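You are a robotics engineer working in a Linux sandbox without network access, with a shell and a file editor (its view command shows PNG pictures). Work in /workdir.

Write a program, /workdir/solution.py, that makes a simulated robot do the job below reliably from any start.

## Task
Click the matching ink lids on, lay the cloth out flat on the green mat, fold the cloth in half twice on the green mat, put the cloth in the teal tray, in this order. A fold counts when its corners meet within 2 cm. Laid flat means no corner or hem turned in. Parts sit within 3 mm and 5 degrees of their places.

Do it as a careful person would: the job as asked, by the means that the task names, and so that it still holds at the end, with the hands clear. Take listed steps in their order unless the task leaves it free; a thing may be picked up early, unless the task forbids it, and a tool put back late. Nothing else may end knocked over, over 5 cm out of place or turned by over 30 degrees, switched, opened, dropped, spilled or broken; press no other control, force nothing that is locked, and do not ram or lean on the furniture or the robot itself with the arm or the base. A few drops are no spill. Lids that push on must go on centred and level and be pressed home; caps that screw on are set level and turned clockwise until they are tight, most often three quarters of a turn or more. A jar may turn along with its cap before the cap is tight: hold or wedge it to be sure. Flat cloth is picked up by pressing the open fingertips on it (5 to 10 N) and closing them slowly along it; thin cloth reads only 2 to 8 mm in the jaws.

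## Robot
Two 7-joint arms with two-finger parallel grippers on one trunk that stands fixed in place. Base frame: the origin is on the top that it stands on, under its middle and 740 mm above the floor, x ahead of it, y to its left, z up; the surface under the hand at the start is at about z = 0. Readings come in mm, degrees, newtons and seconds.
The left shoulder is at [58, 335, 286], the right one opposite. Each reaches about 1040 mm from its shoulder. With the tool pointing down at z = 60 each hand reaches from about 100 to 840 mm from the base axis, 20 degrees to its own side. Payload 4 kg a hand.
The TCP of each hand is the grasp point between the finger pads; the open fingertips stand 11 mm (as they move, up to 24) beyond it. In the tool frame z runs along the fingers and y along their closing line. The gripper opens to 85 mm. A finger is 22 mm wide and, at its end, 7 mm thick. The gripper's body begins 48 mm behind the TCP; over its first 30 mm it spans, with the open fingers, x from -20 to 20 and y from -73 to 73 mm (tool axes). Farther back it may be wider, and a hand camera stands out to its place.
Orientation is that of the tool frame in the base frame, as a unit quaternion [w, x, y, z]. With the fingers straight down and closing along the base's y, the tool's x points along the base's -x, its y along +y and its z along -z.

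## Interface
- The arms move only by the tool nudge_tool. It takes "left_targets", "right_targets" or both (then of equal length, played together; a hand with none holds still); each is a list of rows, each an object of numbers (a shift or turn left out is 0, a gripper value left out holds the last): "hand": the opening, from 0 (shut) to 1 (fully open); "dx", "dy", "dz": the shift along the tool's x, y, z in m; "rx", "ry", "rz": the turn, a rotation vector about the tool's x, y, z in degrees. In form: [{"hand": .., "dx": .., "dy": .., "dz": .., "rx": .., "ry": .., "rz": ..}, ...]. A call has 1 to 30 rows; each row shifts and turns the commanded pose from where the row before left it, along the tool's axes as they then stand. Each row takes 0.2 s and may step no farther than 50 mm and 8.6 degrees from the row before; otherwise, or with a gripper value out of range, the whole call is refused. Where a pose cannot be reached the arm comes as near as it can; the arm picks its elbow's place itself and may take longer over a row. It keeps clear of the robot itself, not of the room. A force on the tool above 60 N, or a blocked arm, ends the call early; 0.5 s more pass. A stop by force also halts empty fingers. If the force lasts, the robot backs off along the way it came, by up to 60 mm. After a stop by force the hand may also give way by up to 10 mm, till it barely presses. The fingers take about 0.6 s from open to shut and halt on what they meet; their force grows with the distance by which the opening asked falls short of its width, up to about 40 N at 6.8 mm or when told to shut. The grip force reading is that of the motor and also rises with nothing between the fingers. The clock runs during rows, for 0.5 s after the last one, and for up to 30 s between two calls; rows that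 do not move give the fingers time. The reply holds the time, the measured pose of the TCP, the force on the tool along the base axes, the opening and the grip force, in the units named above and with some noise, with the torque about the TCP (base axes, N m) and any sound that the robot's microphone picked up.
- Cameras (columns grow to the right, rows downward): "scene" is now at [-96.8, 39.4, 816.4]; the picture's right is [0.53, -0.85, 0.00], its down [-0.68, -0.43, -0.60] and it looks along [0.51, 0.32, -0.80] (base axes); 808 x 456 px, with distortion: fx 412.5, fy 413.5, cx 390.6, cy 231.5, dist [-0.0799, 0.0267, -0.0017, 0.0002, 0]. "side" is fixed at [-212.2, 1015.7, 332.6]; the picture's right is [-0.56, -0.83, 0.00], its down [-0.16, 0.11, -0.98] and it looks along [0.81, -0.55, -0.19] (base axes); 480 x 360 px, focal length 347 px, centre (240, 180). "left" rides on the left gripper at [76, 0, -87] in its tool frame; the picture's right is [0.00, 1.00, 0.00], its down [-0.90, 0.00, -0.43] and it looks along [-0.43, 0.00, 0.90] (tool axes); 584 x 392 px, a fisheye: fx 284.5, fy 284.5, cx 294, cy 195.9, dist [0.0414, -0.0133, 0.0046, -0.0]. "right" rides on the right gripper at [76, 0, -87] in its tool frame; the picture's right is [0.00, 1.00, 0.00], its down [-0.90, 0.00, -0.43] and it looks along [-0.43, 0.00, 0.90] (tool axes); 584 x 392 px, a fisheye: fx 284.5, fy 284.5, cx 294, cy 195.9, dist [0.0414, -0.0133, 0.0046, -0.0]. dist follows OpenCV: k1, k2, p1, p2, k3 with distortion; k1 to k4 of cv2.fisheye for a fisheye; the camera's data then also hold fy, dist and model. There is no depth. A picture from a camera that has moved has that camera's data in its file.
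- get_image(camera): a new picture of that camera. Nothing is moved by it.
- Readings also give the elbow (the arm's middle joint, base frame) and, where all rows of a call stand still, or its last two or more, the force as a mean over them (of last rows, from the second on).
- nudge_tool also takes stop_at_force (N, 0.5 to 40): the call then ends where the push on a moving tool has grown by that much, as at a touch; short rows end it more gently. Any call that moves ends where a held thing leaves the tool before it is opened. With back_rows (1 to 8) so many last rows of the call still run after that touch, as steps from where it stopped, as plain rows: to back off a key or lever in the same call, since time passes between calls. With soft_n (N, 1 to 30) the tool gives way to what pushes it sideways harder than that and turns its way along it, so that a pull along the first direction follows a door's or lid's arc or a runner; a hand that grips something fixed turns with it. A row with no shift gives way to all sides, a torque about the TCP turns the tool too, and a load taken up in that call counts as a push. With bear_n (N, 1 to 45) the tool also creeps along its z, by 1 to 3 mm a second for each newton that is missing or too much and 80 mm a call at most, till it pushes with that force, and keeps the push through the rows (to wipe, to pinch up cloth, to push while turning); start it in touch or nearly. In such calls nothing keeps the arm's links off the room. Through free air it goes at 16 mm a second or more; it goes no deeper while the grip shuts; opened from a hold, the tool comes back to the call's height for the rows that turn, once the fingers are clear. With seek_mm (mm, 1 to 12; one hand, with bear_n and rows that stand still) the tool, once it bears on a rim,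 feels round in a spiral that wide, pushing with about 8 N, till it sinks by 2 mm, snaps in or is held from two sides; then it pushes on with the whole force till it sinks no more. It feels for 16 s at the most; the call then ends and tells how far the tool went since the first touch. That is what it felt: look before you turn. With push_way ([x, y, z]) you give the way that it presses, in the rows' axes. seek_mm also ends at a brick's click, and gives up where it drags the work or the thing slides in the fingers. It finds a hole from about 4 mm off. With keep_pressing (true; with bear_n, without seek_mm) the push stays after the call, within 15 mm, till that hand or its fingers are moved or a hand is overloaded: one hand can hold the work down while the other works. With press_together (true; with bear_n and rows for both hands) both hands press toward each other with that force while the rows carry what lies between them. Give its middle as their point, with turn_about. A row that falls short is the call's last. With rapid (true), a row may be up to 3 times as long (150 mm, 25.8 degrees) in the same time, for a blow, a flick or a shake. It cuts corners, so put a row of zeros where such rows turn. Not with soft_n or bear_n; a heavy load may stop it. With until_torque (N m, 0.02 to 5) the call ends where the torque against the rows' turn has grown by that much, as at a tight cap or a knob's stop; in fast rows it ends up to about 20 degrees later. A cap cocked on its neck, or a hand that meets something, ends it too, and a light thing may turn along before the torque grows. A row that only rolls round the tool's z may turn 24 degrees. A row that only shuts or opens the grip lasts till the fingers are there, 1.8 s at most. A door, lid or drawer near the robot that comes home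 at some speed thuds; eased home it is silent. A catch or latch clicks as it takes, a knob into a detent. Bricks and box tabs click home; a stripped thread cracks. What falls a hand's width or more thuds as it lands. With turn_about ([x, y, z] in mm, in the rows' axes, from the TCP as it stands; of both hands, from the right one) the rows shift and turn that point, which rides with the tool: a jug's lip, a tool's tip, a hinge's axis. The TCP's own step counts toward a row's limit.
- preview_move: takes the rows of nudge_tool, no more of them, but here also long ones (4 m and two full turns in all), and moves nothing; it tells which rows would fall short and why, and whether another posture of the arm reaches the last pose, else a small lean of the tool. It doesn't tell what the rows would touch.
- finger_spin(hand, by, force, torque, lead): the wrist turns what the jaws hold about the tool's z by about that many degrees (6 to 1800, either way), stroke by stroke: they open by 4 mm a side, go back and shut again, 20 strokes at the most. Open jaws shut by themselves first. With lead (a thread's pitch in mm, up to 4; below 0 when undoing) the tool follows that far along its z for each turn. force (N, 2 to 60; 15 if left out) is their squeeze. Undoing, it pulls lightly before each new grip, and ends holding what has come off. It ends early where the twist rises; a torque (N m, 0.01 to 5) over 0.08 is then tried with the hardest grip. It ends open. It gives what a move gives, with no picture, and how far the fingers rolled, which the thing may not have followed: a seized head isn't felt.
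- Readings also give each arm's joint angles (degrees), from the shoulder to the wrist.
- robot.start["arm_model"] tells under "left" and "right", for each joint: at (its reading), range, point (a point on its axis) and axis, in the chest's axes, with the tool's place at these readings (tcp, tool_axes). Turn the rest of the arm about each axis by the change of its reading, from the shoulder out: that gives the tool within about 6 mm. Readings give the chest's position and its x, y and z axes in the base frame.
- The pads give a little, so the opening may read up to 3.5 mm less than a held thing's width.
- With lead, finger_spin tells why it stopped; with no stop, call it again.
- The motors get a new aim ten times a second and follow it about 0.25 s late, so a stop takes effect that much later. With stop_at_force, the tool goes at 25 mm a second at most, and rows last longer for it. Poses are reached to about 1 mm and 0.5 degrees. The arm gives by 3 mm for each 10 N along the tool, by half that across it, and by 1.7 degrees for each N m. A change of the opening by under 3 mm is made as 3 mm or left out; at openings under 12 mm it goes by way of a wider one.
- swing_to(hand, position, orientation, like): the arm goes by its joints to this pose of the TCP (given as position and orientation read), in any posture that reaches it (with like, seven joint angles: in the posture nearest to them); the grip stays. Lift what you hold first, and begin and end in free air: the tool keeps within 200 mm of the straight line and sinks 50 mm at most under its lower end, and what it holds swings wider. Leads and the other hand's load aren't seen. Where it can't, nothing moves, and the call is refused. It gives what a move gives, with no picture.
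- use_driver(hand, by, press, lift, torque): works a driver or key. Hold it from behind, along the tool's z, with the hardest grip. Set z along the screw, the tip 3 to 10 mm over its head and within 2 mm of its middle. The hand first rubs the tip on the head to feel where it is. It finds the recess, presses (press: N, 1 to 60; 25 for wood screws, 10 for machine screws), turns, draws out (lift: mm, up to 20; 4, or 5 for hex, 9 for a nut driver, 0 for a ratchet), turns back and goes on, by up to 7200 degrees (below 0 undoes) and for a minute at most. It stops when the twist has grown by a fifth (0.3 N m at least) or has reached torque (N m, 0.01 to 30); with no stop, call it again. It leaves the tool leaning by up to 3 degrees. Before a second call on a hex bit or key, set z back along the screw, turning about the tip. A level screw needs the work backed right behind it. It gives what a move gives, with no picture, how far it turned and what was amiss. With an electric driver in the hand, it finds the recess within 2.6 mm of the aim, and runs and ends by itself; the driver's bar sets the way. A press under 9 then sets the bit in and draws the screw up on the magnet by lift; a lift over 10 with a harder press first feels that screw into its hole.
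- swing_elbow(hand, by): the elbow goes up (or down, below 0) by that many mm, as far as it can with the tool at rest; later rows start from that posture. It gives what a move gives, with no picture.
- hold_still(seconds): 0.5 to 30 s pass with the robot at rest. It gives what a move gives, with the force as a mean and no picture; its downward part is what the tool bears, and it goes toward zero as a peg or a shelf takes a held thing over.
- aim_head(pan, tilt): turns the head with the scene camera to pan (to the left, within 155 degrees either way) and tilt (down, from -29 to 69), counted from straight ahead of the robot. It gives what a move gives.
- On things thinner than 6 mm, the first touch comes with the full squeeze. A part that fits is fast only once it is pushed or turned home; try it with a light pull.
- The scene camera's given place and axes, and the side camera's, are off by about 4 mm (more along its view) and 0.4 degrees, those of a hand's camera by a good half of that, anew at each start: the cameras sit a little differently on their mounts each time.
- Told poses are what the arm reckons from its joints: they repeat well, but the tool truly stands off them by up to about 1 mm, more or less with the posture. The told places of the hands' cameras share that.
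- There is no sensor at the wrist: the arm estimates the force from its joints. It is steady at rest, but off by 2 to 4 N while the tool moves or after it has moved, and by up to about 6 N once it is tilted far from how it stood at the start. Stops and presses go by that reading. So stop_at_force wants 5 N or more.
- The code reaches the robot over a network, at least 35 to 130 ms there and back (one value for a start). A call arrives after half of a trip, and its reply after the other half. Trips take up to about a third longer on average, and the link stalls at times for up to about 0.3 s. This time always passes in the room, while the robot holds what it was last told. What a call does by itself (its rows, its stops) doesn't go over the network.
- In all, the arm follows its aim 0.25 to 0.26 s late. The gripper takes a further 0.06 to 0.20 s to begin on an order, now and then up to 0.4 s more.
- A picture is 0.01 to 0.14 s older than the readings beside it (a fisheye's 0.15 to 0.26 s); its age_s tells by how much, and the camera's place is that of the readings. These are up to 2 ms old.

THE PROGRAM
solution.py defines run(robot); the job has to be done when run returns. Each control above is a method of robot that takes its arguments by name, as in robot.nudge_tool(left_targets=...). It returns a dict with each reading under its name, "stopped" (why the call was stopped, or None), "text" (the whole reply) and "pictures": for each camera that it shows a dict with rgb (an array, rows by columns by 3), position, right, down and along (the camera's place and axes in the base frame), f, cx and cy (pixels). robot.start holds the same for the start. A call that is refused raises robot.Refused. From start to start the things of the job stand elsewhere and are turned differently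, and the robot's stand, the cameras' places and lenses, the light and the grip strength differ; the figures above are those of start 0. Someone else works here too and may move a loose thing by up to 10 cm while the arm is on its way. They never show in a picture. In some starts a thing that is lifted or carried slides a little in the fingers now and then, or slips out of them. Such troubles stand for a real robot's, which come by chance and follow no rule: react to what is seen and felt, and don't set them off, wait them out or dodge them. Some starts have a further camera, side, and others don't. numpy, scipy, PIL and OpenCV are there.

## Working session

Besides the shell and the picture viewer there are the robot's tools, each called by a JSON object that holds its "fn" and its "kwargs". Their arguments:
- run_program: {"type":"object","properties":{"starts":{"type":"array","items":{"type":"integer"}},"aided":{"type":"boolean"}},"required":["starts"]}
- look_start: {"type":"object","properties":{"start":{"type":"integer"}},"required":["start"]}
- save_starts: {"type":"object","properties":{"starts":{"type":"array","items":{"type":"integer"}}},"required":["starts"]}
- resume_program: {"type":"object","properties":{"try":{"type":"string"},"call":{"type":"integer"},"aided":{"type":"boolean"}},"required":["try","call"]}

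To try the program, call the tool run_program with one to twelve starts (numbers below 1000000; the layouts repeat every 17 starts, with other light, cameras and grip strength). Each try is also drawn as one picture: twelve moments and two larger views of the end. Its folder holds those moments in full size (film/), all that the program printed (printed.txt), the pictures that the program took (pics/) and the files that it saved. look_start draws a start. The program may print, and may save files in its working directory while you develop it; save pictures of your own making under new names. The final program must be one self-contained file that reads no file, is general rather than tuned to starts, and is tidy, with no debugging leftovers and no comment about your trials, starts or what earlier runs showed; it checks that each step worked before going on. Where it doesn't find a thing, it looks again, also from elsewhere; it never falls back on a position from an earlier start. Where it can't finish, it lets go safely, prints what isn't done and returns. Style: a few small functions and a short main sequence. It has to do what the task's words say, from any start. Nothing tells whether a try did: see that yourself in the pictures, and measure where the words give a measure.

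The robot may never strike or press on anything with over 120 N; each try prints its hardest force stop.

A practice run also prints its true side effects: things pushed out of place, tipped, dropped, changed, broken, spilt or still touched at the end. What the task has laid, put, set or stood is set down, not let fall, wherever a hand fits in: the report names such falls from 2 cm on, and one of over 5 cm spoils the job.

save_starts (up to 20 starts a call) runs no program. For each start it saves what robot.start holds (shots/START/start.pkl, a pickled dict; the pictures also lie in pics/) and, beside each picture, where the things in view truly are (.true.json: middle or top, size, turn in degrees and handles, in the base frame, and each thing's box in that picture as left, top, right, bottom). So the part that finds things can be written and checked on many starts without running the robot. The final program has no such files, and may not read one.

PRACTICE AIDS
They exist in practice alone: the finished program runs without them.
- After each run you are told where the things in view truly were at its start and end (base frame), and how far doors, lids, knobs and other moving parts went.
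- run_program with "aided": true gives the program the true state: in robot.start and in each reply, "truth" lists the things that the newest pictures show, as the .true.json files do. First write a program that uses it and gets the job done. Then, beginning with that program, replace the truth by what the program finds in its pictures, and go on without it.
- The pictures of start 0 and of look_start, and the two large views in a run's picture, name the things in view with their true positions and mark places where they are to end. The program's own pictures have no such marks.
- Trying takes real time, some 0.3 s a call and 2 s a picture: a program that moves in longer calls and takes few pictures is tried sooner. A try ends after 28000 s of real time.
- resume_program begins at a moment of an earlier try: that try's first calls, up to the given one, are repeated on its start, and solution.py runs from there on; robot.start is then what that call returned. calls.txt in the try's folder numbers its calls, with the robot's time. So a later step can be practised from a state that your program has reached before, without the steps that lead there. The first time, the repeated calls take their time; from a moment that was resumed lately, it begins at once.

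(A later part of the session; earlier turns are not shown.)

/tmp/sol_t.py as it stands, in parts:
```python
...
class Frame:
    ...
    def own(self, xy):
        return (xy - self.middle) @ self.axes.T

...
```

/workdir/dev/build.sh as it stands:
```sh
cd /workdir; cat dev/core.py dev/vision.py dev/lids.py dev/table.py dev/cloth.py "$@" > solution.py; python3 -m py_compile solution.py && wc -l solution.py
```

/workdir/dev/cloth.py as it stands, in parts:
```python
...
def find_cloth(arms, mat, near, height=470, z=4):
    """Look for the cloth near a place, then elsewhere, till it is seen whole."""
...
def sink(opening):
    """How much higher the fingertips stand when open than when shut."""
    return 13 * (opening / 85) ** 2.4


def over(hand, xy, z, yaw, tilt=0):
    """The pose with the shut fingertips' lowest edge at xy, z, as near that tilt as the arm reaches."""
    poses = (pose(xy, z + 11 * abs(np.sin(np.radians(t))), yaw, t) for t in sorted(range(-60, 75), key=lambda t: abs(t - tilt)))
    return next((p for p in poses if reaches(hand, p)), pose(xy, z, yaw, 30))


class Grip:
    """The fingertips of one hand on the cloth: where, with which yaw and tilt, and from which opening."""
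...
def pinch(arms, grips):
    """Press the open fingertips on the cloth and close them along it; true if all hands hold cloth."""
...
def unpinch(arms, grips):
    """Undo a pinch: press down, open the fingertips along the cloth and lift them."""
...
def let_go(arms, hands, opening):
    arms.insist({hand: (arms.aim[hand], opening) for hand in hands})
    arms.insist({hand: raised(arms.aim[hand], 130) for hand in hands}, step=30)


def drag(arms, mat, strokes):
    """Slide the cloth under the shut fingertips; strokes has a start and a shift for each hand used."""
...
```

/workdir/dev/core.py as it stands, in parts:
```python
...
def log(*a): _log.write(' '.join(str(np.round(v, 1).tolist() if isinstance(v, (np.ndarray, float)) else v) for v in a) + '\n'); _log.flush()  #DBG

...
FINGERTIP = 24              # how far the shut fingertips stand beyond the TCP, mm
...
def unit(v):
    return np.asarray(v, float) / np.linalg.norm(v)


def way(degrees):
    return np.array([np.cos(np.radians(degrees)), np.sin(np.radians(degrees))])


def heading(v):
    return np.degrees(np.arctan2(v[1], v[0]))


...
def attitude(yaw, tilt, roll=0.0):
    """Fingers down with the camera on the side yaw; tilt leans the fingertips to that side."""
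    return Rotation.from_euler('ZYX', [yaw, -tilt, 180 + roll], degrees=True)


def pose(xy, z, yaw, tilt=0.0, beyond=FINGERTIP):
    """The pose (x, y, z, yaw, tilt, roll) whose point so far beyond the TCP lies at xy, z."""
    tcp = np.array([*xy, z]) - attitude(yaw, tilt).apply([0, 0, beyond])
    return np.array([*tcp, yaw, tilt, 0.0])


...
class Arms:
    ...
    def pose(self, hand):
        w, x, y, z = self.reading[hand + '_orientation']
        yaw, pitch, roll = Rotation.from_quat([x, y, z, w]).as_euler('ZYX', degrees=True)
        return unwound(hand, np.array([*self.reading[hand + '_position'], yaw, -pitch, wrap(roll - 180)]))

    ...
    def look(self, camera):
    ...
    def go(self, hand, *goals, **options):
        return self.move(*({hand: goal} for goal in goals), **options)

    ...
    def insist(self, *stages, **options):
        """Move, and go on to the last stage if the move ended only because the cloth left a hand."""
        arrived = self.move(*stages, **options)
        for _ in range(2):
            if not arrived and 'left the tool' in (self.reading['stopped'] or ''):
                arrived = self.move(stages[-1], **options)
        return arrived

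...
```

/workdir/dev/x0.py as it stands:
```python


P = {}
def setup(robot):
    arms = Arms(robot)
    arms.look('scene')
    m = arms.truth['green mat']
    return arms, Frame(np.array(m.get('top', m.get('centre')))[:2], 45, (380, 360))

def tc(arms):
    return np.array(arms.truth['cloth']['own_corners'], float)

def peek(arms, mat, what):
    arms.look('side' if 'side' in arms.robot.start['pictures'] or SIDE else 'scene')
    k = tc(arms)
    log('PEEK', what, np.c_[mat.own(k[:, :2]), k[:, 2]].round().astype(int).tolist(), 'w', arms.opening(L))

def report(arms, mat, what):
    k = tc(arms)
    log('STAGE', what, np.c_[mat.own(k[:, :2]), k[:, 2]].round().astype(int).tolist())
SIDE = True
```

```bash
cd /workdir; python3 - <<'E'
import re
s=open('dev/core.py').read()
s=s.replace('''def pose(xy, z, yaw, tilt=0.0, beyond=FINGERTIP):
    """The pose (x, y, z, yaw, tilt, roll) whose point so far beyond the TCP lies at xy, z."""
    tcp = np.array([*xy, z]) - attitude(yaw, tilt).apply([0, 0, beyond])
    return np.array([*tcp, yaw, tilt, 0.0])''','''def pose(xy, z, yaw, tilt=0.0, roll=0.0, beyond=FINGERTIP):
    """The pose (x, y, z, yaw, tilt, roll) whose point so far beyond the TCP lies at xy, z."""
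    tcp = np.array([*xy, z]) - attitude(yaw, tilt, roll).apply([0, 0, beyond])
    return np.array([*tcp, yaw, tilt, roll])''')
s=s.replace('''tilt leans the fingertips to that side."""''','''tilt leans the fingertips to that side, roll to its left."""''')
open('dev/core.py','w').write(s)
E
cat > dev/x2.py <<'E'

def fingers(hem, out, yaw, tilt, inner, outer, z_inner, z_outer):
    """The goal with the faces of the two fingers so far out from the hem and their ends at these heights."""
    opening = outer - inner
    roll = np.clip(np.degrees((z_inner - z_outer) / (opening + 7)), -8, 8) * np.sign(out @ way(yaw - 90))
    z = (z_inner + z_outer) / 2 - sink(opening) + 11 * abs(np.sin(np.radians(tilt)))
    return pose(hem + (inner + outer) / 2 * out, z, yaw, tilt, roll), opening if opening > 12 else 0


def pinch_both(arms, hem, out, yaw, bite=48, slide=24):
    tilt = over(L, hem - bite * out, -10, yaw)[4]
    at = lambda *a: fingers(hem, out, yaw, tilt, *a)
    start = slide - 2
    arms.go(L, at(-bite, start, 100, 108), at(-bite, start, 45, 53))
    arms.go(L, at(-bite, start, 14, 22), at(-bite, start, 2, 10), step=25)
    arms.go(L, at(-bite - slide, -2, 2, 10), step=8)
    arms.go(L, at(-bite - slide, -2, 2, 0.5), at(-bite - slide, -2, 2, 0.5))
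    arms.look(L)
    arms.go(L, *(at(-bite - slide * s, -bite + (bite - 2) * s, 1.5, 1.5 - 1.5 * s) for s in np.linspace(0.92, 0, 13)))
    log('GRIP', arms.opening(L), tilt)
    return Grip(L, hem - bite * out, yaw, tilt, 50, 3)


def run(robot):
    arms, mat = setup(robot)
    k = tc(arms)[:, :2]
    along = unit(k[0] - k[1]); out = way(heading(along) + 90)
    report(arms, mat, 'BEGIN')
    hem = max((k[0] + k[1]) / 2, (k[2] + k[3]) / 2, key=lambda p: p @ out)
    grip = pinch_both(arms, hem, out, heading(along))
    peek(arms, mat, 'pinched')
    arms.go(L, grip.at(50, 0, 5 * out), step=15)
    peek(arms, mat, 'lift 50')
    arms.go(L, grip.at(110, 0, -5 * out), step=15)
    peek(arms, mat, 'lift 110')
    arms.go(L, grip.at(200, 0, -30 * out), step=20)
    peek(arms, mat, 'hang')
    at = lambda a, z, opening=0: (over(L, mat.at(a, 0), z - sink(opening), mat.yaw), opening)
    arms.go(L, at(150, 200), step=30)
    peek(arms, mat, 'there')
    arms.go(L, at(135, 160), at(50, 115), step=20)
    peek(arms, mat, 'half')
    arms.go(L, at(-60, 35), at(-90, 12), step=20)
    peek(arms, mat, 'down')
    arms.insist({L: at(-90, 12, 30)})
    arms.go(L, at(-120, 14, 30), step=10)
    let_go(arms, [L], 30)
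    find_cloth(arms, mat, mat.at(-10, 0), 330, 8)
    report(arms, mat, 'PACKET')
E
bash dev/build.sh dev/x0.py dev/x2.py
```

```text
1068 solution.py
```

{"fn": "resume_program", "kwargs": {"try": "038_start8", "call": 55, "aided": true}}

```text
start 8: the program ran to its end; ended at 157 s after 26 calls; force stops 0; side effects: none; picture: runs/040_start8/film.png
truly, at the start (base frame, mm): ink pad block middle [417.0, 302.0, 13.0], turned -133.0 degrees; red ink pad lid middle [298.0, 323.0, 8.0], turned 101.0 degrees; green ink pad lid middle [417.0, 412.0, 8.0], turned 107.0 degrees; blue ink pad lid middle [339.0, 392.0, 8.0], turned -154.0 degrees; cloth middle [592.0, 162.0, 18.0], its own corners [[632.0, 98.0, 1.0], [537.0, 74.0, 1.0], [471.0, 209.0, 1.0], [685.0, 295.0, 20.0]], 32% lying open; green mat top [677.0, 500.0, 2.0], turned -135.0 degrees; cloth tray top [893.0, 745.0, 4.0], turned -135.0 degrees
truly, at the end (base frame, mm): ink pad block middle [417.0, 302.0, 13.0], turned -133.0 degrees; red ink pad lid middle [298.0, 323.0, 8.0], turned 101.0 degrees; green ink pad lid middle [417.0, 412.0, 8.0], turned 107.0 degrees; blue ink pad lid middle [339.0, 392.0, 8.0], turned -154.0 degrees; cloth middle [634.0, 452.0, 14.0], its own corners [[656.0, 539.0, 3.0], [604.0, 485.0, 3.0], [564.0, 475.0, 3.0], [631.0, 520.0, 3.0]], 27% lying open; green mat top [677.0, 500.0, 2.0], turned -135.0 degrees; cloth tray top [893.0, 745.0, 4.0], turned -135.0 degrees
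```

```bash
cd /workdir; python3 dev/seq.py 360 040; sed -n 1,14p runs/040_start8/log.txt | cut -c1-200
```

```text
STAGE BEGIN [[135, 28, 3], [-143, 23, 3], [-144, 42, 7], [132, 33, 3]]
GRIP 4.7 0.0
PEEK pinched [[125, 29, 3], [-129, 27, 3], [-104, 54, 4], [90, 33, 5]] w 4.7
PEEK lift 50 [[98, 46, 3], [-101, 45, 3], [-68, 64, 6], [47, 26, 6]] w 3.9
PEEK lift 110 [[-6, 30, 28], [-5, 23, 39], [-7, 44, 62], [-8, 21, 70]] w 3.9
PEEK hang [[-9, 8, 119], [-6, 0, 127], [-8, 19, 151], [-14, -7, 161]] w 3.9
PEEK there [[141, 37, 123], [144, 25, 124], [145, 67, 145], [130, 34, 169]] w 3.9
PEEK half [[38, 35, 29], [40, 30, 36], [43, 62, 62], [33, 34, 74]] w 3.9
PEEK down [[20, 42, 3], [-59, 41, 18], [-85, 55, 17], [-2, 52, 3]] w 3.9
STAGE PACKET [[13, 42, 3], [-62, 41, 3], [-98, 62, 3], [-18, 47, 3]]
[1] picture scene [[753.0, 615.0, 3.0], [560.0, 415.0, 3.0], [545.0, 428.0, 7.0], [747.0, 616.0, 3.0]] 0.5 22.0
STAGE BEGIN [[135, 28, 3], [-143, 23, 3], [-144, 42, 7], [132, 33, 3]]
[2] t=133.0 l n=7 p=[656.7, 511.1, 65.0, 46.0, -0.1, 6.2] F=[0.0, 0.5, 1.5] w=70.6 gf=0.1 
[3] t=134.1 l n=3 p=[657.5, 510.3, 24.3, 45.8, -0.0, 5.9] F=[-1.0, -1.3, 5.6] w=71.0 gf=1.2 
[4] t=135.4 l n=4 p=[673.4, 495.3, 22.0, 46.0, -0.1, 6.3] F=[-0.6, 1.4, 2.4] w=71.0 gf=0.0 
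[5] t=136.4 l n=2 p=[672.6, 496.3, 19.9, 45.9, 0.0, -0.9] F=[-0.5, 1.4, 4.5] w=71.0 gf=0.5 
[6] picture left [[752.0, 613.0, 3.0], [561.0, 417.0, 3.0], [550.0, 437.0, 6.0], [749.0, 608.0, 5.0]] 0.5 21.0
[7] t=139.7 l n=13 p=[683.6, 488.7, 33.8, 46.1, 0.5, -0.3] F=[-0.2, -0.6, 11.6] w=4.7 gf=44.3 
GRIP 4.7 0.0
[8] picture side [[745.0, 609.0, 3.0], [567.0, 428.0, 3.0], [565.0, 465.0, 4.0], [717.0, 587.0, 5.0]] 0.4 43.0
PEEK pinched [[125, 29, 3], [-129, 27, 3], [-104, 54, 4], [90, 33, 5]] w 4.7
[9] t=141.1 l n=4 p=[676.5, 492.4, 76.5, 46.1, -0.1, 0.0] F=[0.7, 0.2, -0.6] w=3.9 gf=44.6 
[10] picture side [[714.0, 602.0, 3.0], [574.0, 460.0, 3.0], [584.0, 497.0, 6.0], [692.0, 552.0, 6.0]] 0.4 83.0
PEEK lift 50 [[98, 46, 3], [-101, 45, 3], [-68, 64, 6], [47, 26, 6]] w 3.9
```

View /tmp/a.png

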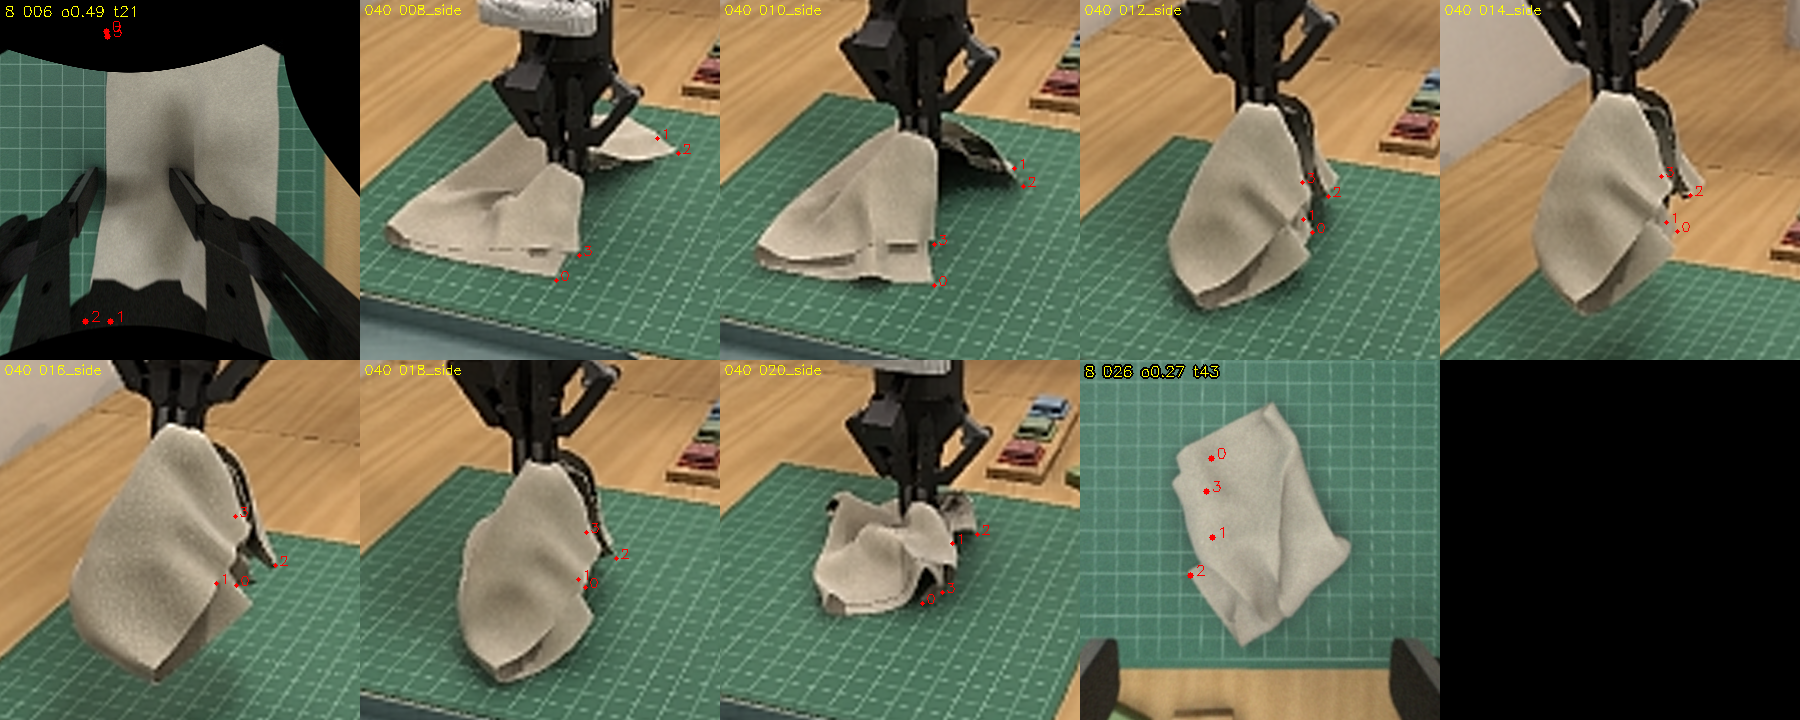

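```bash
cd /workdir; ls runs | awk -F_ '{print $1}' | uniq -c | tr '\n' ' '; for r in 020 021 022 023 024 025 026 027 028 029 030 031 032 033 034 035; do for d in runs/${r}_*; do echo "$d $(grep -h GRIP $d/log.txt $d/printed.txt 2>/dev/null | tr '\n' ' ' | cut -c1-80) | $(grep -h 'picture' $d/log.txt $d/printed.txt 2>/dev/null | tail -1 | cut -c1-150)"; done; done; ls runs/031*/ runs/020*/
```

```text
      1 002       1 003       1 004       1 005       6 006       6 007       8 008       8 009       6 010       5 011      12 012       1 013       1 014       1 015       1 016       1 017       1 018       1 019       1 020       1 021       1 022       1 023       1 024       1 025       1 026       1 027       1 028       1 029       1 030       1 031       1 032       1 033       1 034       1 035      12 036      12 037      12 038       1 039       1 040 runs/020_start122 GRIP [4.2] GRIP [6.8]  | [27] picture left [[860.0, 809.0, 5.0], [834.0, 889.0, 18.0], [853.0, 908.0, 9.0], [853.0, 899.0, 5.0]] 0.2 43.0
runs/021_start122 GRIP [1.9]  | [15] picture right [[721.0, 631.0, 3.0], [563.0, 519.0, 3.0], [676.0, 565.0, 32.0], [711.0, 630.0, 3.0]] 0.3 39.0
runs/022_start122 GRIP [2.3]  | [16] picture right [[517.0, 463.0, 7.0], [555.0, 460.0, 5.0], [541.0, 468.0, 5.0], [557.0, 475.0, 3.0]] 0.3 41.0
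runs/023_start122 GRIP [8.4]  | [16] picture left [[721.0, 632.0, 3.0], [621.0, 531.0, 20.0], [731.0, 637.0, 15.0], [717.0, 634.0, 4.0]] 0.3 52.0
runs/024_start122 GRIP [3.4]  | [16] picture left [[721.0, 631.0, 3.0], [736.0, 635.0, 48.0], [774.0, 680.0, 33.0], [703.0, 625.0, 5.0]] 0.2 55.0
runs/025_start122 GRIP [6.8] GRIP [3.0]  | [25] picture left [[634.0, 521.0, 3.0], [632.0, 517.0, 3.0], [605.0, 504.0, 3.0], [648.0, 493.0, 11.0]] 0.2 42.0
runs/026_start122 GRIP [3.4] GRIP [3.4]  | [27] picture left [[844.0, 803.0, 5.0], [861.0, 803.0, 5.0], [888.0, 790.0, 5.0], [829.0, 797.0, 5.0]] 0.2 51.0
runs/027_start122 GRIP [6.1]  | [15] picture left [[627.0, 508.0, 6.0], [573.0, 542.0, 6.0], [554.0, 584.0, 3.0], [641.0, 518.0, 3.0]] 0.2 41.0
runs/028_start122 GRIP [8.7] GRIP [3.4]  | [26] picture left [[642.0, 525.0, 3.0], [630.0, 532.0, 5.0], [630.0, 546.0, 6.0], [660.0, 546.0, 3.0]] 0.3 37.0
runs/029_start122 GRIP [8.0]  | [16] picture right [[660.0, 502.0, 4.0], [698.0, 472.0, 20.0], [683.0, 441.0, 63.0], [634.0, 501.0, 70.0]] 0.1 237.0
runs/030_start122 GRIP [1.9]  | [8] picture side [[740.0, 611.0, 3.0], [535.0, 430.0, 3.0], [634.0, 541.0, 22.0], [638.0, 539.0, 27.0]] 0.3 166.0
runs/031_start122 GRIP 3.0  | [13] picture left [[721.0, 631.0, 3.0], [723.0, 625.0, 17.0], [742.0, 649.0, 7.0], [710.0, 625.0, 5.0]] 0.3 46.0
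runs/032_start122 GRIP 2.3  | [13] picture left [[653.0, 605.0, 8.0], [530.0, 433.0, 4.0], [520.0, 451.0, 3.0], [596.0, 394.0, 17.0]] 0.4 52.0
runs/033_start122 GRIP [2.7] GRIP 2.7 GRIP 1.9  | [25] picture left [[627.0, 503.0, 3.0], [620.0, 499.0, 15.0], [614.0, 507.0, 19.0], [640.0, 523.0, 15.0]] 0.3 26.0
runs/034_start122 GRIP [2.7] GRIP 3.0 GRIP 3.0  | [25] picture left [[563.0, 569.0, 5.0], [563.0, 566.0, 4.0], [560.0, 539.0, 4.0], [567.0, 551.0, 7.0]] 0.3 24.0
runs/035_start122 GRIP [2.7]  | [15] picture left [[566.0, 581.0, 5.0], [566.0, 575.0, 3.0], [544.0, 532.0, 3.0], [553.0, 541.0, 4.0]] 0.3 32.0
runs/020_start122/:
calls.txt
film
film.png
log.txt
look001_left.pkl
look006_left.pkl
look012_left.pkl
look017_left.pkl
look019_side.pkl
look021_side.pkl
look023_side.pkl
look027_left.pkl
pics
printed.txt
solution.py

runs/031_start122/:
calls.txt
film
film.png
log.txt
look001_left.pkl
look006_left.pkl
look008_side.pkl
look010_side.pkl
look013_left.pkl
pics
printed.txt
solution.py
```

```bash
cd /workdir; python3 dev/seq.py 300 020 031 034 035 2>&1 | head -30
```

```text
GRIP [4.2]
GRIP [6.8]
GRIP 3.0
GRIP [2.7]
GRIP 3.0
GRIP 3.0
GRIP [2.7]
```

View /tmp/a.png

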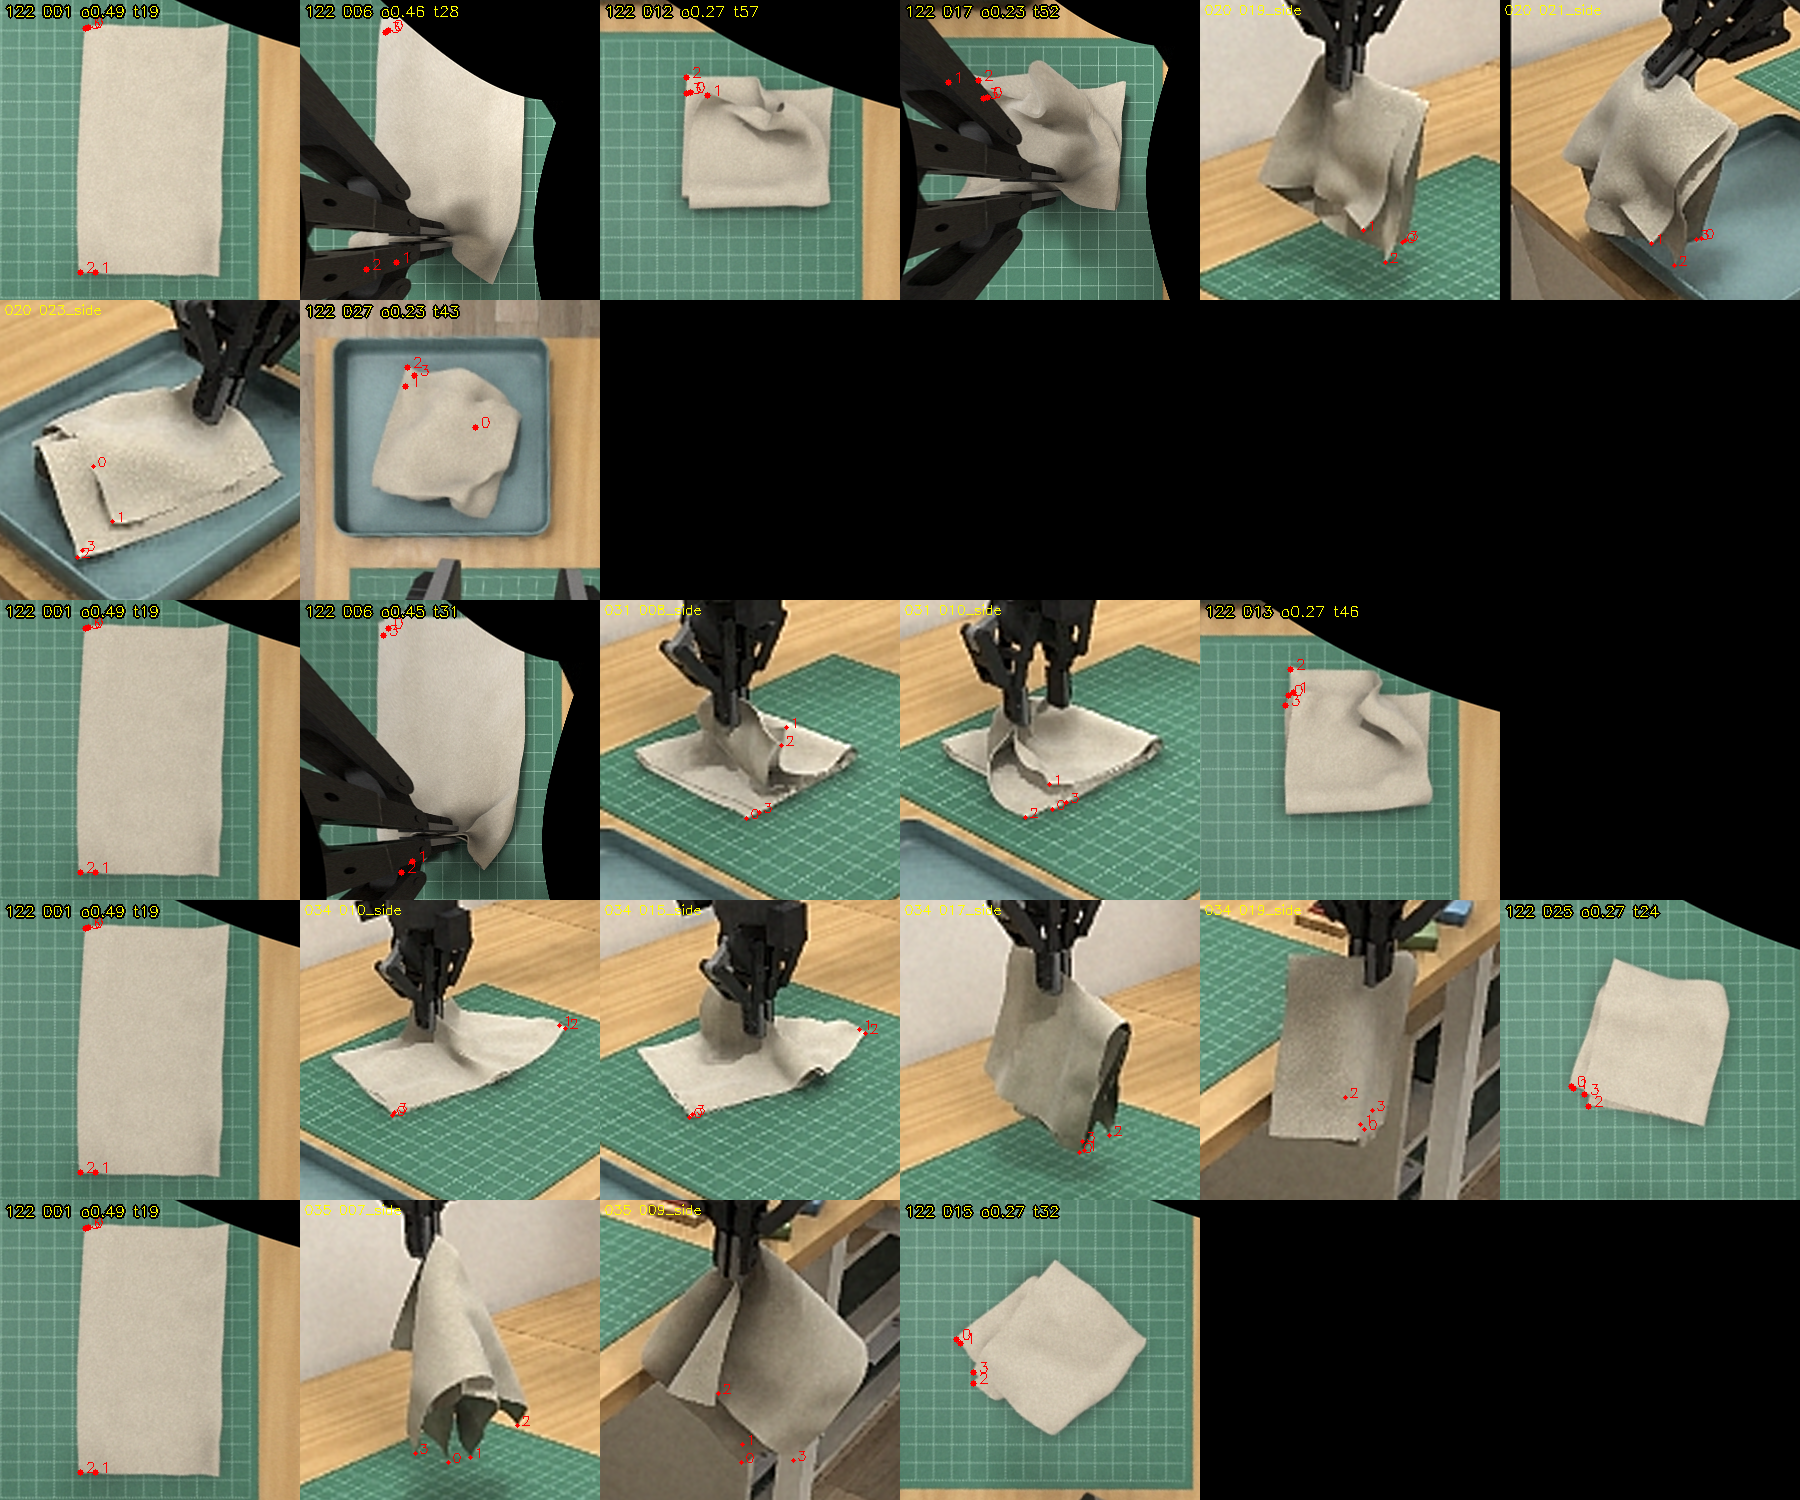

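```bash
cd /workdir; cat > dev/x3.py <<'E'

def lay_cone(arms, mat, grip, tilt):
    a, b = mat.own(grip.xy)
    arms.go(L, grip.at(60, 0, -10 * mat.axes[1]), step=15)
    peek(arms, mat, 'lift 60')
    arms.go(L, over(L, mat.at(a, b - 50), 140, grip.yaw, (grip.tilt + tilt) / 2), step=20)
    peek(arms, mat, 'lift 140')
    arms.go(L, over(L, mat.at(a, b - 60), 235, grip.yaw, tilt), step=20)
    peek(arms, mat, 'hang')
    at = lambda a, z, opening=0: (over(L, mat.at(a, 0), z - sink(opening), grip.yaw, tilt), opening)
    arms.go(L, at(150, 225), step=30)
    arms.go(L, at(140, 185), at(50, 140), step=20)
    peek(arms, mat, 'half')
    arms.go(L, at(-80, 35), at(-110, 12), step=20)
    peek(arms, mat, 'down')
    arms.insist({L: at(-110, 12, 30)})
    arms.go(L, at(-140, 14, 30), step=10)
    let_go(arms, [L], 30)


def run(robot):
    arms, mat = setup(robot)
    report(arms, mat, 'BEGIN')
    for _ in range(2):
        k = tc(arms)[:, :2]
        top, bottom = k[[2, 3]], k[[1, 0]]
        along = unit(bottom[1] - bottom[0]); out = way(heading(along) + 90)
        for t, b, end in zip(top, bottom, (1, -1)):
            push = (t - b) @ out + MARGIN
            if abs(push) > 3:
                drag(arms, mat, {L: (t - 30 * out + 40 * end * along, -1.3 * push * out)})
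        peek(arms, mat, 'pushed')
    strip = find_cloth(arms, mat, mat.at(-10, -40), 400, 6)
    k = tc(arms)[:, :2]
    hem = (k[0] + k[1]) / 2
    grip = Grip(L, hem - (4 + 10) * out, heading(-out), 25, 56, 3)
    pinch(arms, [grip])
    arms.look(L)
    lay_cone(arms, mat, grip, 0)
    find_cloth(arms, mat, mat.at(-10, 0), 330, 8)
    report(arms, mat, 'PACKET')
MARGIN = 12
E
bash dev/build.sh dev/x0.py dev/x3.py
```

```text
1061 solution.py
```

{"fn": "resume_program", "kwargs": {"try": "038_start8", "call": 55, "aided": true}}

```text
start 8: the program ran to its end; ended at 182 s after 40 calls; force stops 0; side effects: none; picture: runs/041_start8/film.png
truly, at the start (base frame, mm): ink pad block middle [417.0, 302.0, 13.0], turned -133.0 degrees; red ink pad lid middle [298.0, 323.0, 8.0], turned 101.0 degrees; green ink pad lid middle [417.0, 412.0, 8.0], turned 107.0 degrees; blue ink pad lid middle [339.0, 392.0, 8.0], turned -154.0 degrees; cloth middle [592.0, 162.0, 18.0], its own corners [[632.0, 98.0, 1.0], [537.0, 74.0, 1.0], [471.0, 209.0, 1.0], [685.0, 295.0, 20.0]], 32% lying open; green mat top [677.0, 500.0, 2.0], turned -135.0 degrees; cloth tray top [893.0, 745.0, 4.0], turned -135.0 degrees
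truly, at the end (base frame, mm): ink pad block middle [417.0, 302.0, 13.0], turned -133.0 degrees; red ink pad lid middle [298.0, 323.0, 8.0], turned 101.0 degrees; green ink pad lid middle [417.0, 412.0, 8.0], turned 107.0 degrees; blue ink pad lid middle [339.0, 392.0, 8.0], turned -154.0 degrees; cloth middle [701.0, 483.0, 15.0], its own corners [[839.0, 536.0, 3.0], [738.0, 487.0, 3.0], [622.0, 555.0, 3.0], [603.0, 529.0, 3.0]], 33% lying open; green mat top [677.0, 500.0, 2.0], turned -135.0 degrees; cloth tray top [893.0, 745.0, 4.0], turned -135.0 degrees
```

```bash
cd /workdir; python3 dev/seq.py 300 041
```

```text
STAGE BEGIN [[135, 28, 3], [-143, 23, 3], [-144, 42, 7], [132, 33, 3]]
PEEK pushed [[128, 30, 3], [-143, -7, 3], [-146, 18, 9], [128, 19, 5]] w 0.0
PEEK pushed [[122, 33, 3], [-139, -42, 3], [-149, -28, 9], [118, 26, 5]] w 0.0
GRIP [(2.0, (25.0))]
PEEK lift 60 [[120, 33, 3], [-138, -37, 3], [-127, 6, 8], [41, 30, 3]] w 2.0
PEEK lift 140 [[120, 33, 3], [-136, -37, 3], [-37, -14, 11], [-25, -19, 42]] w 2.0
PEEK hang [[122, -24, 3], [-129, -64, 3], [-29, -11, 110], [-21, -16, 141]] w 2.0
PEEK half [[124, -10, 3], [40, -57, 3], [73, 56, 17], [58, 47, 47]] w 2.0
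PEEK down [[139, -90, 3], [34, -52, 3], [0, 78, 3], [-33, 72, 3]] w 2.3
STAGE PACKET [[140, -89, 3], [34, -52, 3], [0, 78, 3], [-32, 73, 3]]
```

View /tmp/a.png

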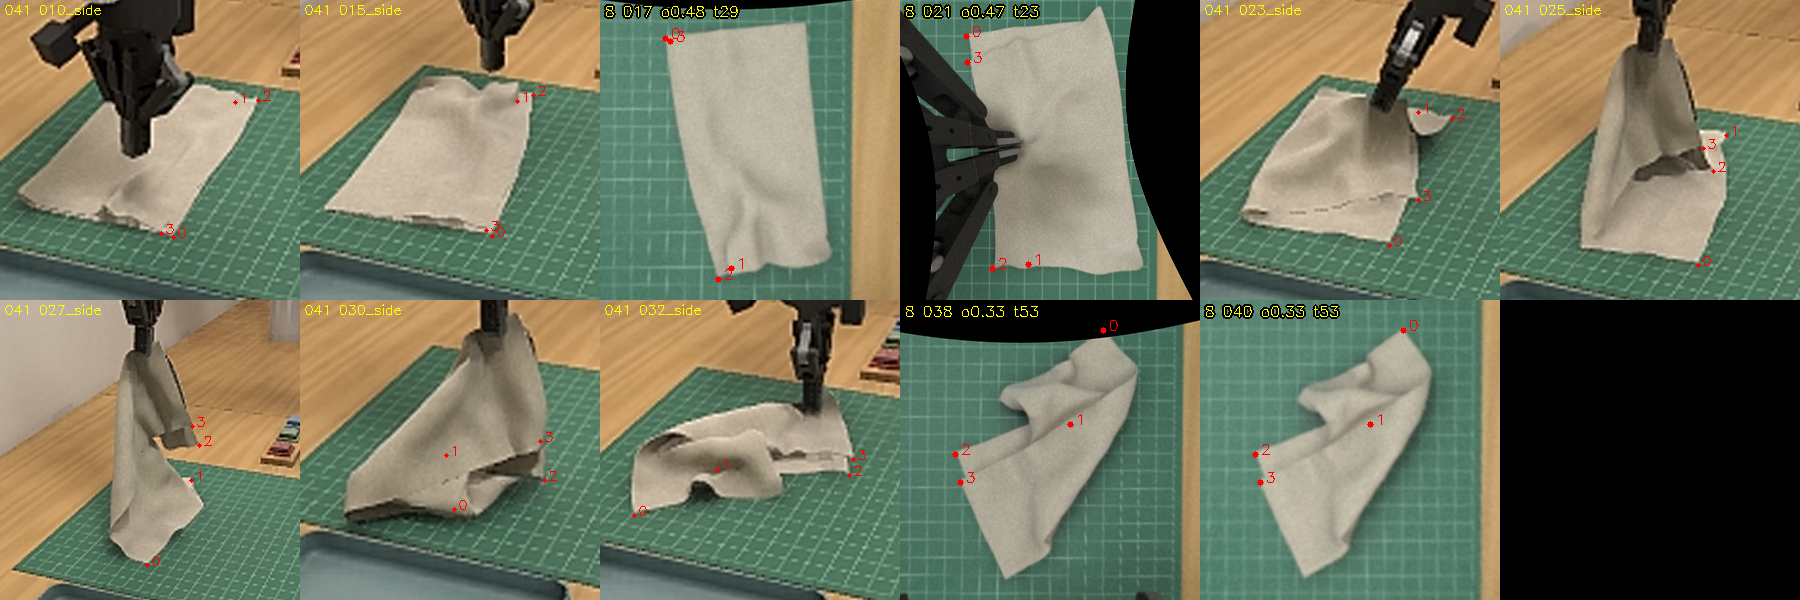

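```bash
cd /workdir; sed -n 1,34p runs/041_start8/log.txt | cut -c1-150; for r in 021 022 023 024 025 026 027 028; do echo "## $r"; diff <(tail -30 runs/021_start122/solution.py) <(tail -30 runs/${r}_start122/solution.py) | grep '^>' | cut -c1-160 | head -8; done; tail -28 runs/021_start122/solution.py
```

```text
[1] picture scene [[753.0, 615.0, 3.0], [560.0, 415.0, 3.0], [545.0, 428.0, 7.0], [747.0, 616.0, 3.0]] 0.5 22.0
STAGE BEGIN [[135, 28, 3], [-143, 23, 3], [-144, 42, 7], [132, 33, 3]]
[2] t=133.0 l n=7 p=[594.1, 435.5, 71.4, 10.6, -0.1, -0.1] F=[0.3, 0.6, 1.6] w=0.0 gf=35.8 
[3] t=134.1 l n=3 p=[594.2, 435.8, 29.0, 10.7, -0.1, -0.1] F=[-0.8, 0.8, 6.9] w=0.0 gf=36.5 
[4] t=136.3 l n=8 p=[623.1, 410.7, 28.9, 10.7, -0.2, 0.2] F=[-2.0, 4.4, 7.8] w=0.0 gf=36.2 
[5] t=137.2 l n=2 p=[623.6, 407.7, 80.3, 10.7, -0.1, -0.1] F=[0.6, 1.3, -0.9] w=0.0 gf=35.9 
[6] t=139.4 l n=7 p=[739.2, 566.2, 71.2, 18.9, 2.8, 0.0] F=[-0.6, 0.1, -0.1] w=0.0 gf=35.8 
[7] t=140.6 l n=3 p=[739.9, 566.6, 29.4, 18.9, 3.0, -0.0] F=[-0.4, 0.6, 5.9] w=0.0 gf=36.9 
[8] t=141.9 l n=4 p=[754.4, 553.3, 29.1, 18.9, 2.9, 0.2] F=[-1.5, 2.2, 4.4] w=0.0 gf=36.0 
[9] t=142.9 l n=2 p=[755.3, 551.2, 80.0, 18.8, 2.9, -0.0] F=[1.4, -0.1, -0.6] w=0.0 gf=35.3 
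[10] picture side [[746.0, 612.0, 3.0], [581.0, 394.0, 3.0], [561.0, 410.0, 9.0], [754.0, 604.0, 5.0]] 0.5 21.0
PEEK pushed [[128, 30, 3], [-143, -7, 3], [-146, 18, 9], [128, 19, 5]] w 0.0
[11] t=145.0 l n=7 p=[608.3, 423.7, 70.9, 9.4, 0.1, -0.1] F=[-1.0, 1.7, 0.7] w=0.0 gf=35.8 
[12] t=146.2 l n=3 p=[608.3, 424.1, 28.9, 9.4, 0.1, -0.0] F=[-3.0, 1.3, 8.1] w=0.0 gf=36.4 
[13] t=148.3 l n=8 p=[646.4, 397.2, 28.9, 9.5, 0.1, 0.2] F=[-2.7, 2.6, 9.7] w=0.0 gf=36.0 
[14] t=149.3 l n=2 p=[646.9, 394.5, 79.8, 9.4, 0.1, -0.1] F=[-0.2, 1.6, 1.4] w=0.0 gf=35.9 
[15] picture side [[740.0, 609.0, 3.0], [609.0, 372.0, 3.0], [591.0, 375.0, 9.0], [742.0, 602.0, 5.0]] 0.5 29.0
PEEK pushed [[122, 33, 3], [-139, -42, 3], [-149, -28, 9], [118, 26, 5]] w 0.0
[16] t=151.6 l n=5 p=[652.9, 419.7, 300.2, 45.1, 9.9, 0.2] F=[-1.1, 1.5, 1.3] w=84.6 gf=0.0 r n=5 p=[330.5, -199.5, 243.9, 20.0, 0.1, 0.1] F=[2.5, -0.
[17] picture left [[740.0, 609.0, 3.0], [609.0, 372.0, 3.0], [591.0, 375.0, 9.0], [742.0, 602.0, 5.0]] 0.5 29.0
   cloth [1.8, -64.0] 48 True [[-123.5, -153.5], [137.4, -125.9], [124.7, 31.1], [-143.6, -25.2]]
[18] t=155.7 l n=13 p=[676.3, 488.0, 74.6, -37.1, 24.9, -0.2] F=[0.6, -0.2, 0.7] w=56.2 gf=0.0 
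[19] t=156.9 l n=3 p=[678.3, 488.5, 28.0, -37.1, 25.0, -0.1] F=[-0.3, -0.4, 8.5] w=56.6 gf=0.9 
[20] t=160.8 l n=9 p=[678.9, 490.0, 31.5, -37.2, 25.2, 0.6] F=[2.9, 1.6, 8.4] w=2.0 gf=40.3 
GRIP [(2.0, np.float64(25.0))]
[21] picture left [[739.0, 608.0, 4.0], [606.0, 376.0, 3.0], [581.0, 406.0, 11.0], [719.0, 585.0, 5.0]] 0.5 23.0
[22] t=162.4 l n=5 p=[683.7, 480.5, 89.3, -37.1, 24.9, -0.1] F=[0.7, 0.6, 0.9] w=2.0 gf=40.5 
[23] picture side [[739.0, 608.0, 3.0], [606.0, 376.0, 3.0], [583.0, 414.0, 8.0], [685.0, 550.0, 3.0]] 0.5 79.0
PEEK lift 60 [[120, 33, 3], [-138, -37, 3], [-127, 6, 8], [41, 30, 3]] w 2.0
[24] t=164.1 l n=5 p=[715.8, 449.6, 165.8, -36.8, 11.7, 0.1] F=[1.1, 0.6, -0.9] w=2.0 gf=40.5 
[25] picture side [[739.0, 608.0, 3.0], [607.0, 377.0, 3.0], [661.0, 464.0, 11.0], [673.0, 469.0, 42.0]] 0.4 159.0
PEEK lift 140 [[120, 33, 3], [-136, -37, 3], [-37, -14, 11], [-25, -19, 42]] w 2.0
[26] t=165.7 l n=5 p=[725.4, 440.6, 258.3, -36.9, 4.6, -0.1] F=[0.6, 1.5, 0.4] w=2.0 gf=40.8 
[27] picture side [[780.0, 569.0, 3.0], [631.0, 363.0, 3.0], [664.0, 472.0, 110.0], [674.0, 474.0, 141.0]] 0.3 254.0
## 021
## 022
## 023
>     arms.move(at(floor + 12, opening), at(floor - press - sink(opening), opening), step=25)
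>     arms.move(*(at(floor - press - sink(w), w) for w in [*np.arange(opening - 5, 13, -5), 0, 0]))
>     return [arms.opening(hand) for hand in spots]
> BITE=43; INSET=24; SHORT=65; BRUSH=9; H=105
> 
> M = np.array([641., 535.]); T = np.array([822., 819.])
> A = lambda a, bb: M + a * way(45) + bb * way(135)
> 
## 024
>     arms.move(at(floor + 12, opening), at(floor - press - sink(opening), opening), step=25)
>     arms.move(*(at(floor - press - sink(w), w) for w in [*np.arange(opening - 5, 13, -5), 0, 0]))
>     return [arms.opening(hand) for hand in spots]
> BITE=43; INSET=50; SHORT=65; BRUSH=9; H=105
> 
> M = np.array([641., 535.]); T = np.array([822., 819.])
> A = lambda a, bb: M + a * way(45) + bb * way(135)
> 
## 025
> 
> def run(robot):
>     b = Arms(robot)
>     b.look(L)
>     k = corners(b)
>     hem0, hem1 = (k[1] + k[2]) / 2, (k[0] + k[3]) / 2
>     mid = (hem0 + hem1) / 2
>     C = mid - CREASE * n
## 026
>     hem0, hem1 = np.array([524., 437.]), np.array([719., 633.])
>     mid = (hem0 + hem1) / 2
>     P = {L: mid - 75 * n}
>     b.go(L, over(L, P[L], 100, yaw))
>     log('GRIP', pinch(b, {L: (P[L], yaw)}, W2, floor=HOVER, press=0))
>     b.look(L)
>     b.go(L, at(0, 60), at(-100, 160), step=30)
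>     b.look('side')
## 027
>     at = lambda z, w: {h: (over(h, xy + w / 2 * way(out), z, yaw, tilts[h]), w) for h, (xy, out, yaw) in spots.items()}
>     arms.move(at(floor + 50, opening))
>     arms.move(at(floor + 12, opening), at(floor - press - sink(opening), opening), step=25)
>     arms.move(*(at(floor - press - sink(w), w) for w in [*np.arange(opening - 5, 13, -5), 0, 0]))
>     return [arms.opening(hand) for hand in spots]
> CREASE=141; W1=60
> 
> M = np.array([641., 535.]); T = np.array([822., 819.])
## 028
>     b = Arms(robot)
>     b.look(L)
>     k = corners(b)
>     hem0, hem1 = (k[1] + k[2]) / 2, (k[0] + k[3]) / 2
>     mid = (hem0 + hem1) / 2
>     C = mid - CREASE * n
>     b.go(L, over(L, C, 100, yaw))
>     log('GRIP', pinch(b, {L: (C, yaw)}, W1, floor=3))
    yaw = heading(e) - 90
    b.move({L: over(L, P[L], 100, yaw), R: (pose(A(-230, -300), 130, 85, 55), 85)})
    log('GRIP', edge_pinch(b, {L: (P[L], heading(-e), yaw)}, BITE + 10))
    at = lambda d, z, w=0: carry(L, P[L] + d * e, z, yaw, w)
    if MODE == 'flip':
        span = (hem1 - P[L]) @ e - BITE - 12
        b.go(L, *(at(span * (1 - np.cos(t)) / 2, 12 + 90 * np.sin(t)) for t in np.linspace(0, np.pi, 17)[1:]))
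        b.look(R)
        b.go(L, at(span + 10, 11, 20))
        b.look(R)
        b.go(L, at(span + 15 + 45, 11, 30), step=10)
        b.look(R)
        b.go(L, at(span + 15 + 45, 70, 30))
    else:
        b.go(L, at(0, 60), at(60, 200), at(-10, 275), step=30)
        b.look(R)
        b.go(L, at(-40, 255), at(20, 235), at(130, 150), step=20)
        b.look(R)
        k = corners(b)
        end = ((k[0] + k[3]) / 2 - P[L]) @ e + BITE - 5
        side = ((k[0] + k[3]) / 2 - hem0) @ n
        P[L] = P[L] + side * n
        b.go(L, at(end + 70, 90), at(end + 25, 50), at(end, 13), step=20)
        b.look(R)
        b.go(L, at(end - 12, 13, 24))
        b.go(L, at(end - 12, 70, 24))
    overview(b, M)
    b.look(R)
```

```bash
cd /workdir; cat > dev/x4.py <<'E'

def run(robot):
    arms, mat = setup(robot)
    report(arms, mat, 'BEGIN')
    for floor, inset in ((0, 30), (-3, 30), (-6, 30), (-3, 60)):
        k = tc(arms)[:, :2]
        along = unit(k[0] - k[1]); out = way(heading(along) + 90)
        hem = (k[0] + k[1]) / 2
        grip = Grip(L, hem - inset * out, heading(-out), 0, 50, floor)
        pinch(arms, [grip])
        log('NOTE', floor, inset, arms.reading['left_force'])
        peek(arms, mat, 'pinched')
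        arms.go(L, grip.at(40 - floor), step=15)
        peek(arms, mat, 'lifted')
        unpinch(arms, [grip])
        peek(arms, mat, 'undone')
E
bash dev/build.sh dev/x0.py dev/x4.py
```

```text
1035 solution.py
```

{"fn": "resume_program", "kwargs": {"try": "038_start8", "call": 55, "aided": true}}

```text
start 8: the program ran to its end; ended at 215 s after 52 calls; force stops 0; side effects: none; picture: runs/042_start8/film.png
truly, at the start (base frame, mm): ink pad block middle [417.0, 302.0, 13.0], turned -133.0 degrees; red ink pad lid middle [298.0, 323.0, 8.0], turned 101.0 degrees; green ink pad lid middle [417.0, 412.0, 8.0], turned 107.0 degrees; blue ink pad lid middle [339.0, 392.0, 8.0], turned -154.0 degrees; cloth middle [592.0, 162.0, 18.0], its own corners [[632.0, 98.0, 1.0], [537.0, 74.0, 1.0], [471.0, 209.0, 1.0], [685.0, 295.0, 20.0]], 32% lying open; green mat top [677.0, 500.0, 2.0], turned -135.0 degrees; cloth tray top [893.0, 745.0, 4.0], turned -135.0 degrees
truly, at the end (base frame, mm): ink pad block middle [417.0, 302.0, 13.0], turned -133.0 degrees; red ink pad lid middle [298.0, 323.0, 8.0], turned 101.0 degrees; green ink pad lid middle [417.0, 412.0, 8.0], turned 107.0 degrees; blue ink pad lid middle [339.0, 392.0, 8.0], turned -154.0 degrees; cloth middle [698.0, 478.0, 9.0], its own corners [[754.0, 615.0, 3.0], [564.0, 417.0, 3.0], [585.0, 524.0, 9.0], [707.0, 583.0, 3.0]], 45% lying open; green mat top [677.0, 500.0, 2.0], turned -135.0 degrees; cloth tray top [893.0, 745.0, 4.0], turned -135.0 degrees; teal tray middle [893.0, 745.0, 13.0], turned -135.0 degrees
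```

```bash
cd /workdir; python3 dev/seq.py 300 042
```

```text
STAGE BEGIN [[135, 28, 3], [-143, 23, 3], [-144, 42, 7], [132, 33, 3]]
GRIP [(2.0, (0.0))]
NOTE 0 30 [-1.9, -1.6, 10.5]
PEEK pinched [[135, 28, 4], [-139, 25, 3], [-117, 49, 8], [115, 30, 4]] w 2.0
PEEK lifted [[136, 27, 4], [-139, 25, 3], [-99, 66, 8], [104, 45, 3]] w 2.0
PEEK undone [[136, 27, 4], [-141, 25, 3], [-110, 66, 7], [107, 47, 3]] w 49.9
GRIP [(2.0, (0.0))]
NOTE -3 30 [-2.5, -0.9, 14.8]
PEEK pinched [[136, 27, 3], [-140, 24, 3], [-105, 66, 7], [108, 46, 3]] w 2.0
PEEK lifted [[136, 27, 4], [-140, 24, 3], [-95, 71, 8], [104, 47, 3]] w 2.0
[24] t=1 ['stopped in row 3 (left hand): the held thing left the tool; the commanded pose is now the measured one']

PEEK undone [[136, 27, 4], [-141, 25, 3], [-99, 72, 7], [105, 48, 3]] w 48.8
GRIP [(6.6, (0.0))]
NOTE -6 30 [-1.0, -0.2, 18.1]
PEEK pinched [[136, 27, 3], [-140, 24, 3], [-76, 66, 19], [90, 47, 3]] w 6.6
PEEK lifted [[136, 27, 4], [-140, 24, 3], [-70, 81, 12], [84, 52, 3]] w 2.0
[37] t=1 ['stopped in row 3 (left hand): the held thing left the tool; the commanded pose is now the measured one']

PEEK undone [[136, 27, 3], [-140, 24, 3], [-71, 81, 7], [91, 46, 3]] w 49.5
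GRIP [(5.9, (0.0))]
NOTE -3 60 [-2.4, -2.0, 24.2]
PEEK pinched [[136, 27, 4], [-139, 21, 3], [-60, 67, 21], [83, 33, 4]] w 5.9
PEEK lifted [[136, 27, 4], [-139, 21, 3], [-49, 77, 9], [77, 33, 5]] w 2.0
[50] t=2 ['stopped in row 3 (left hand): the held thing left the tool; the commanded pose is now the measured one']

PEEK undone [[136, 27, 3], [-139, 21, 3], [-48, 82, 9], [80, 37, 3]] w 49.1
```

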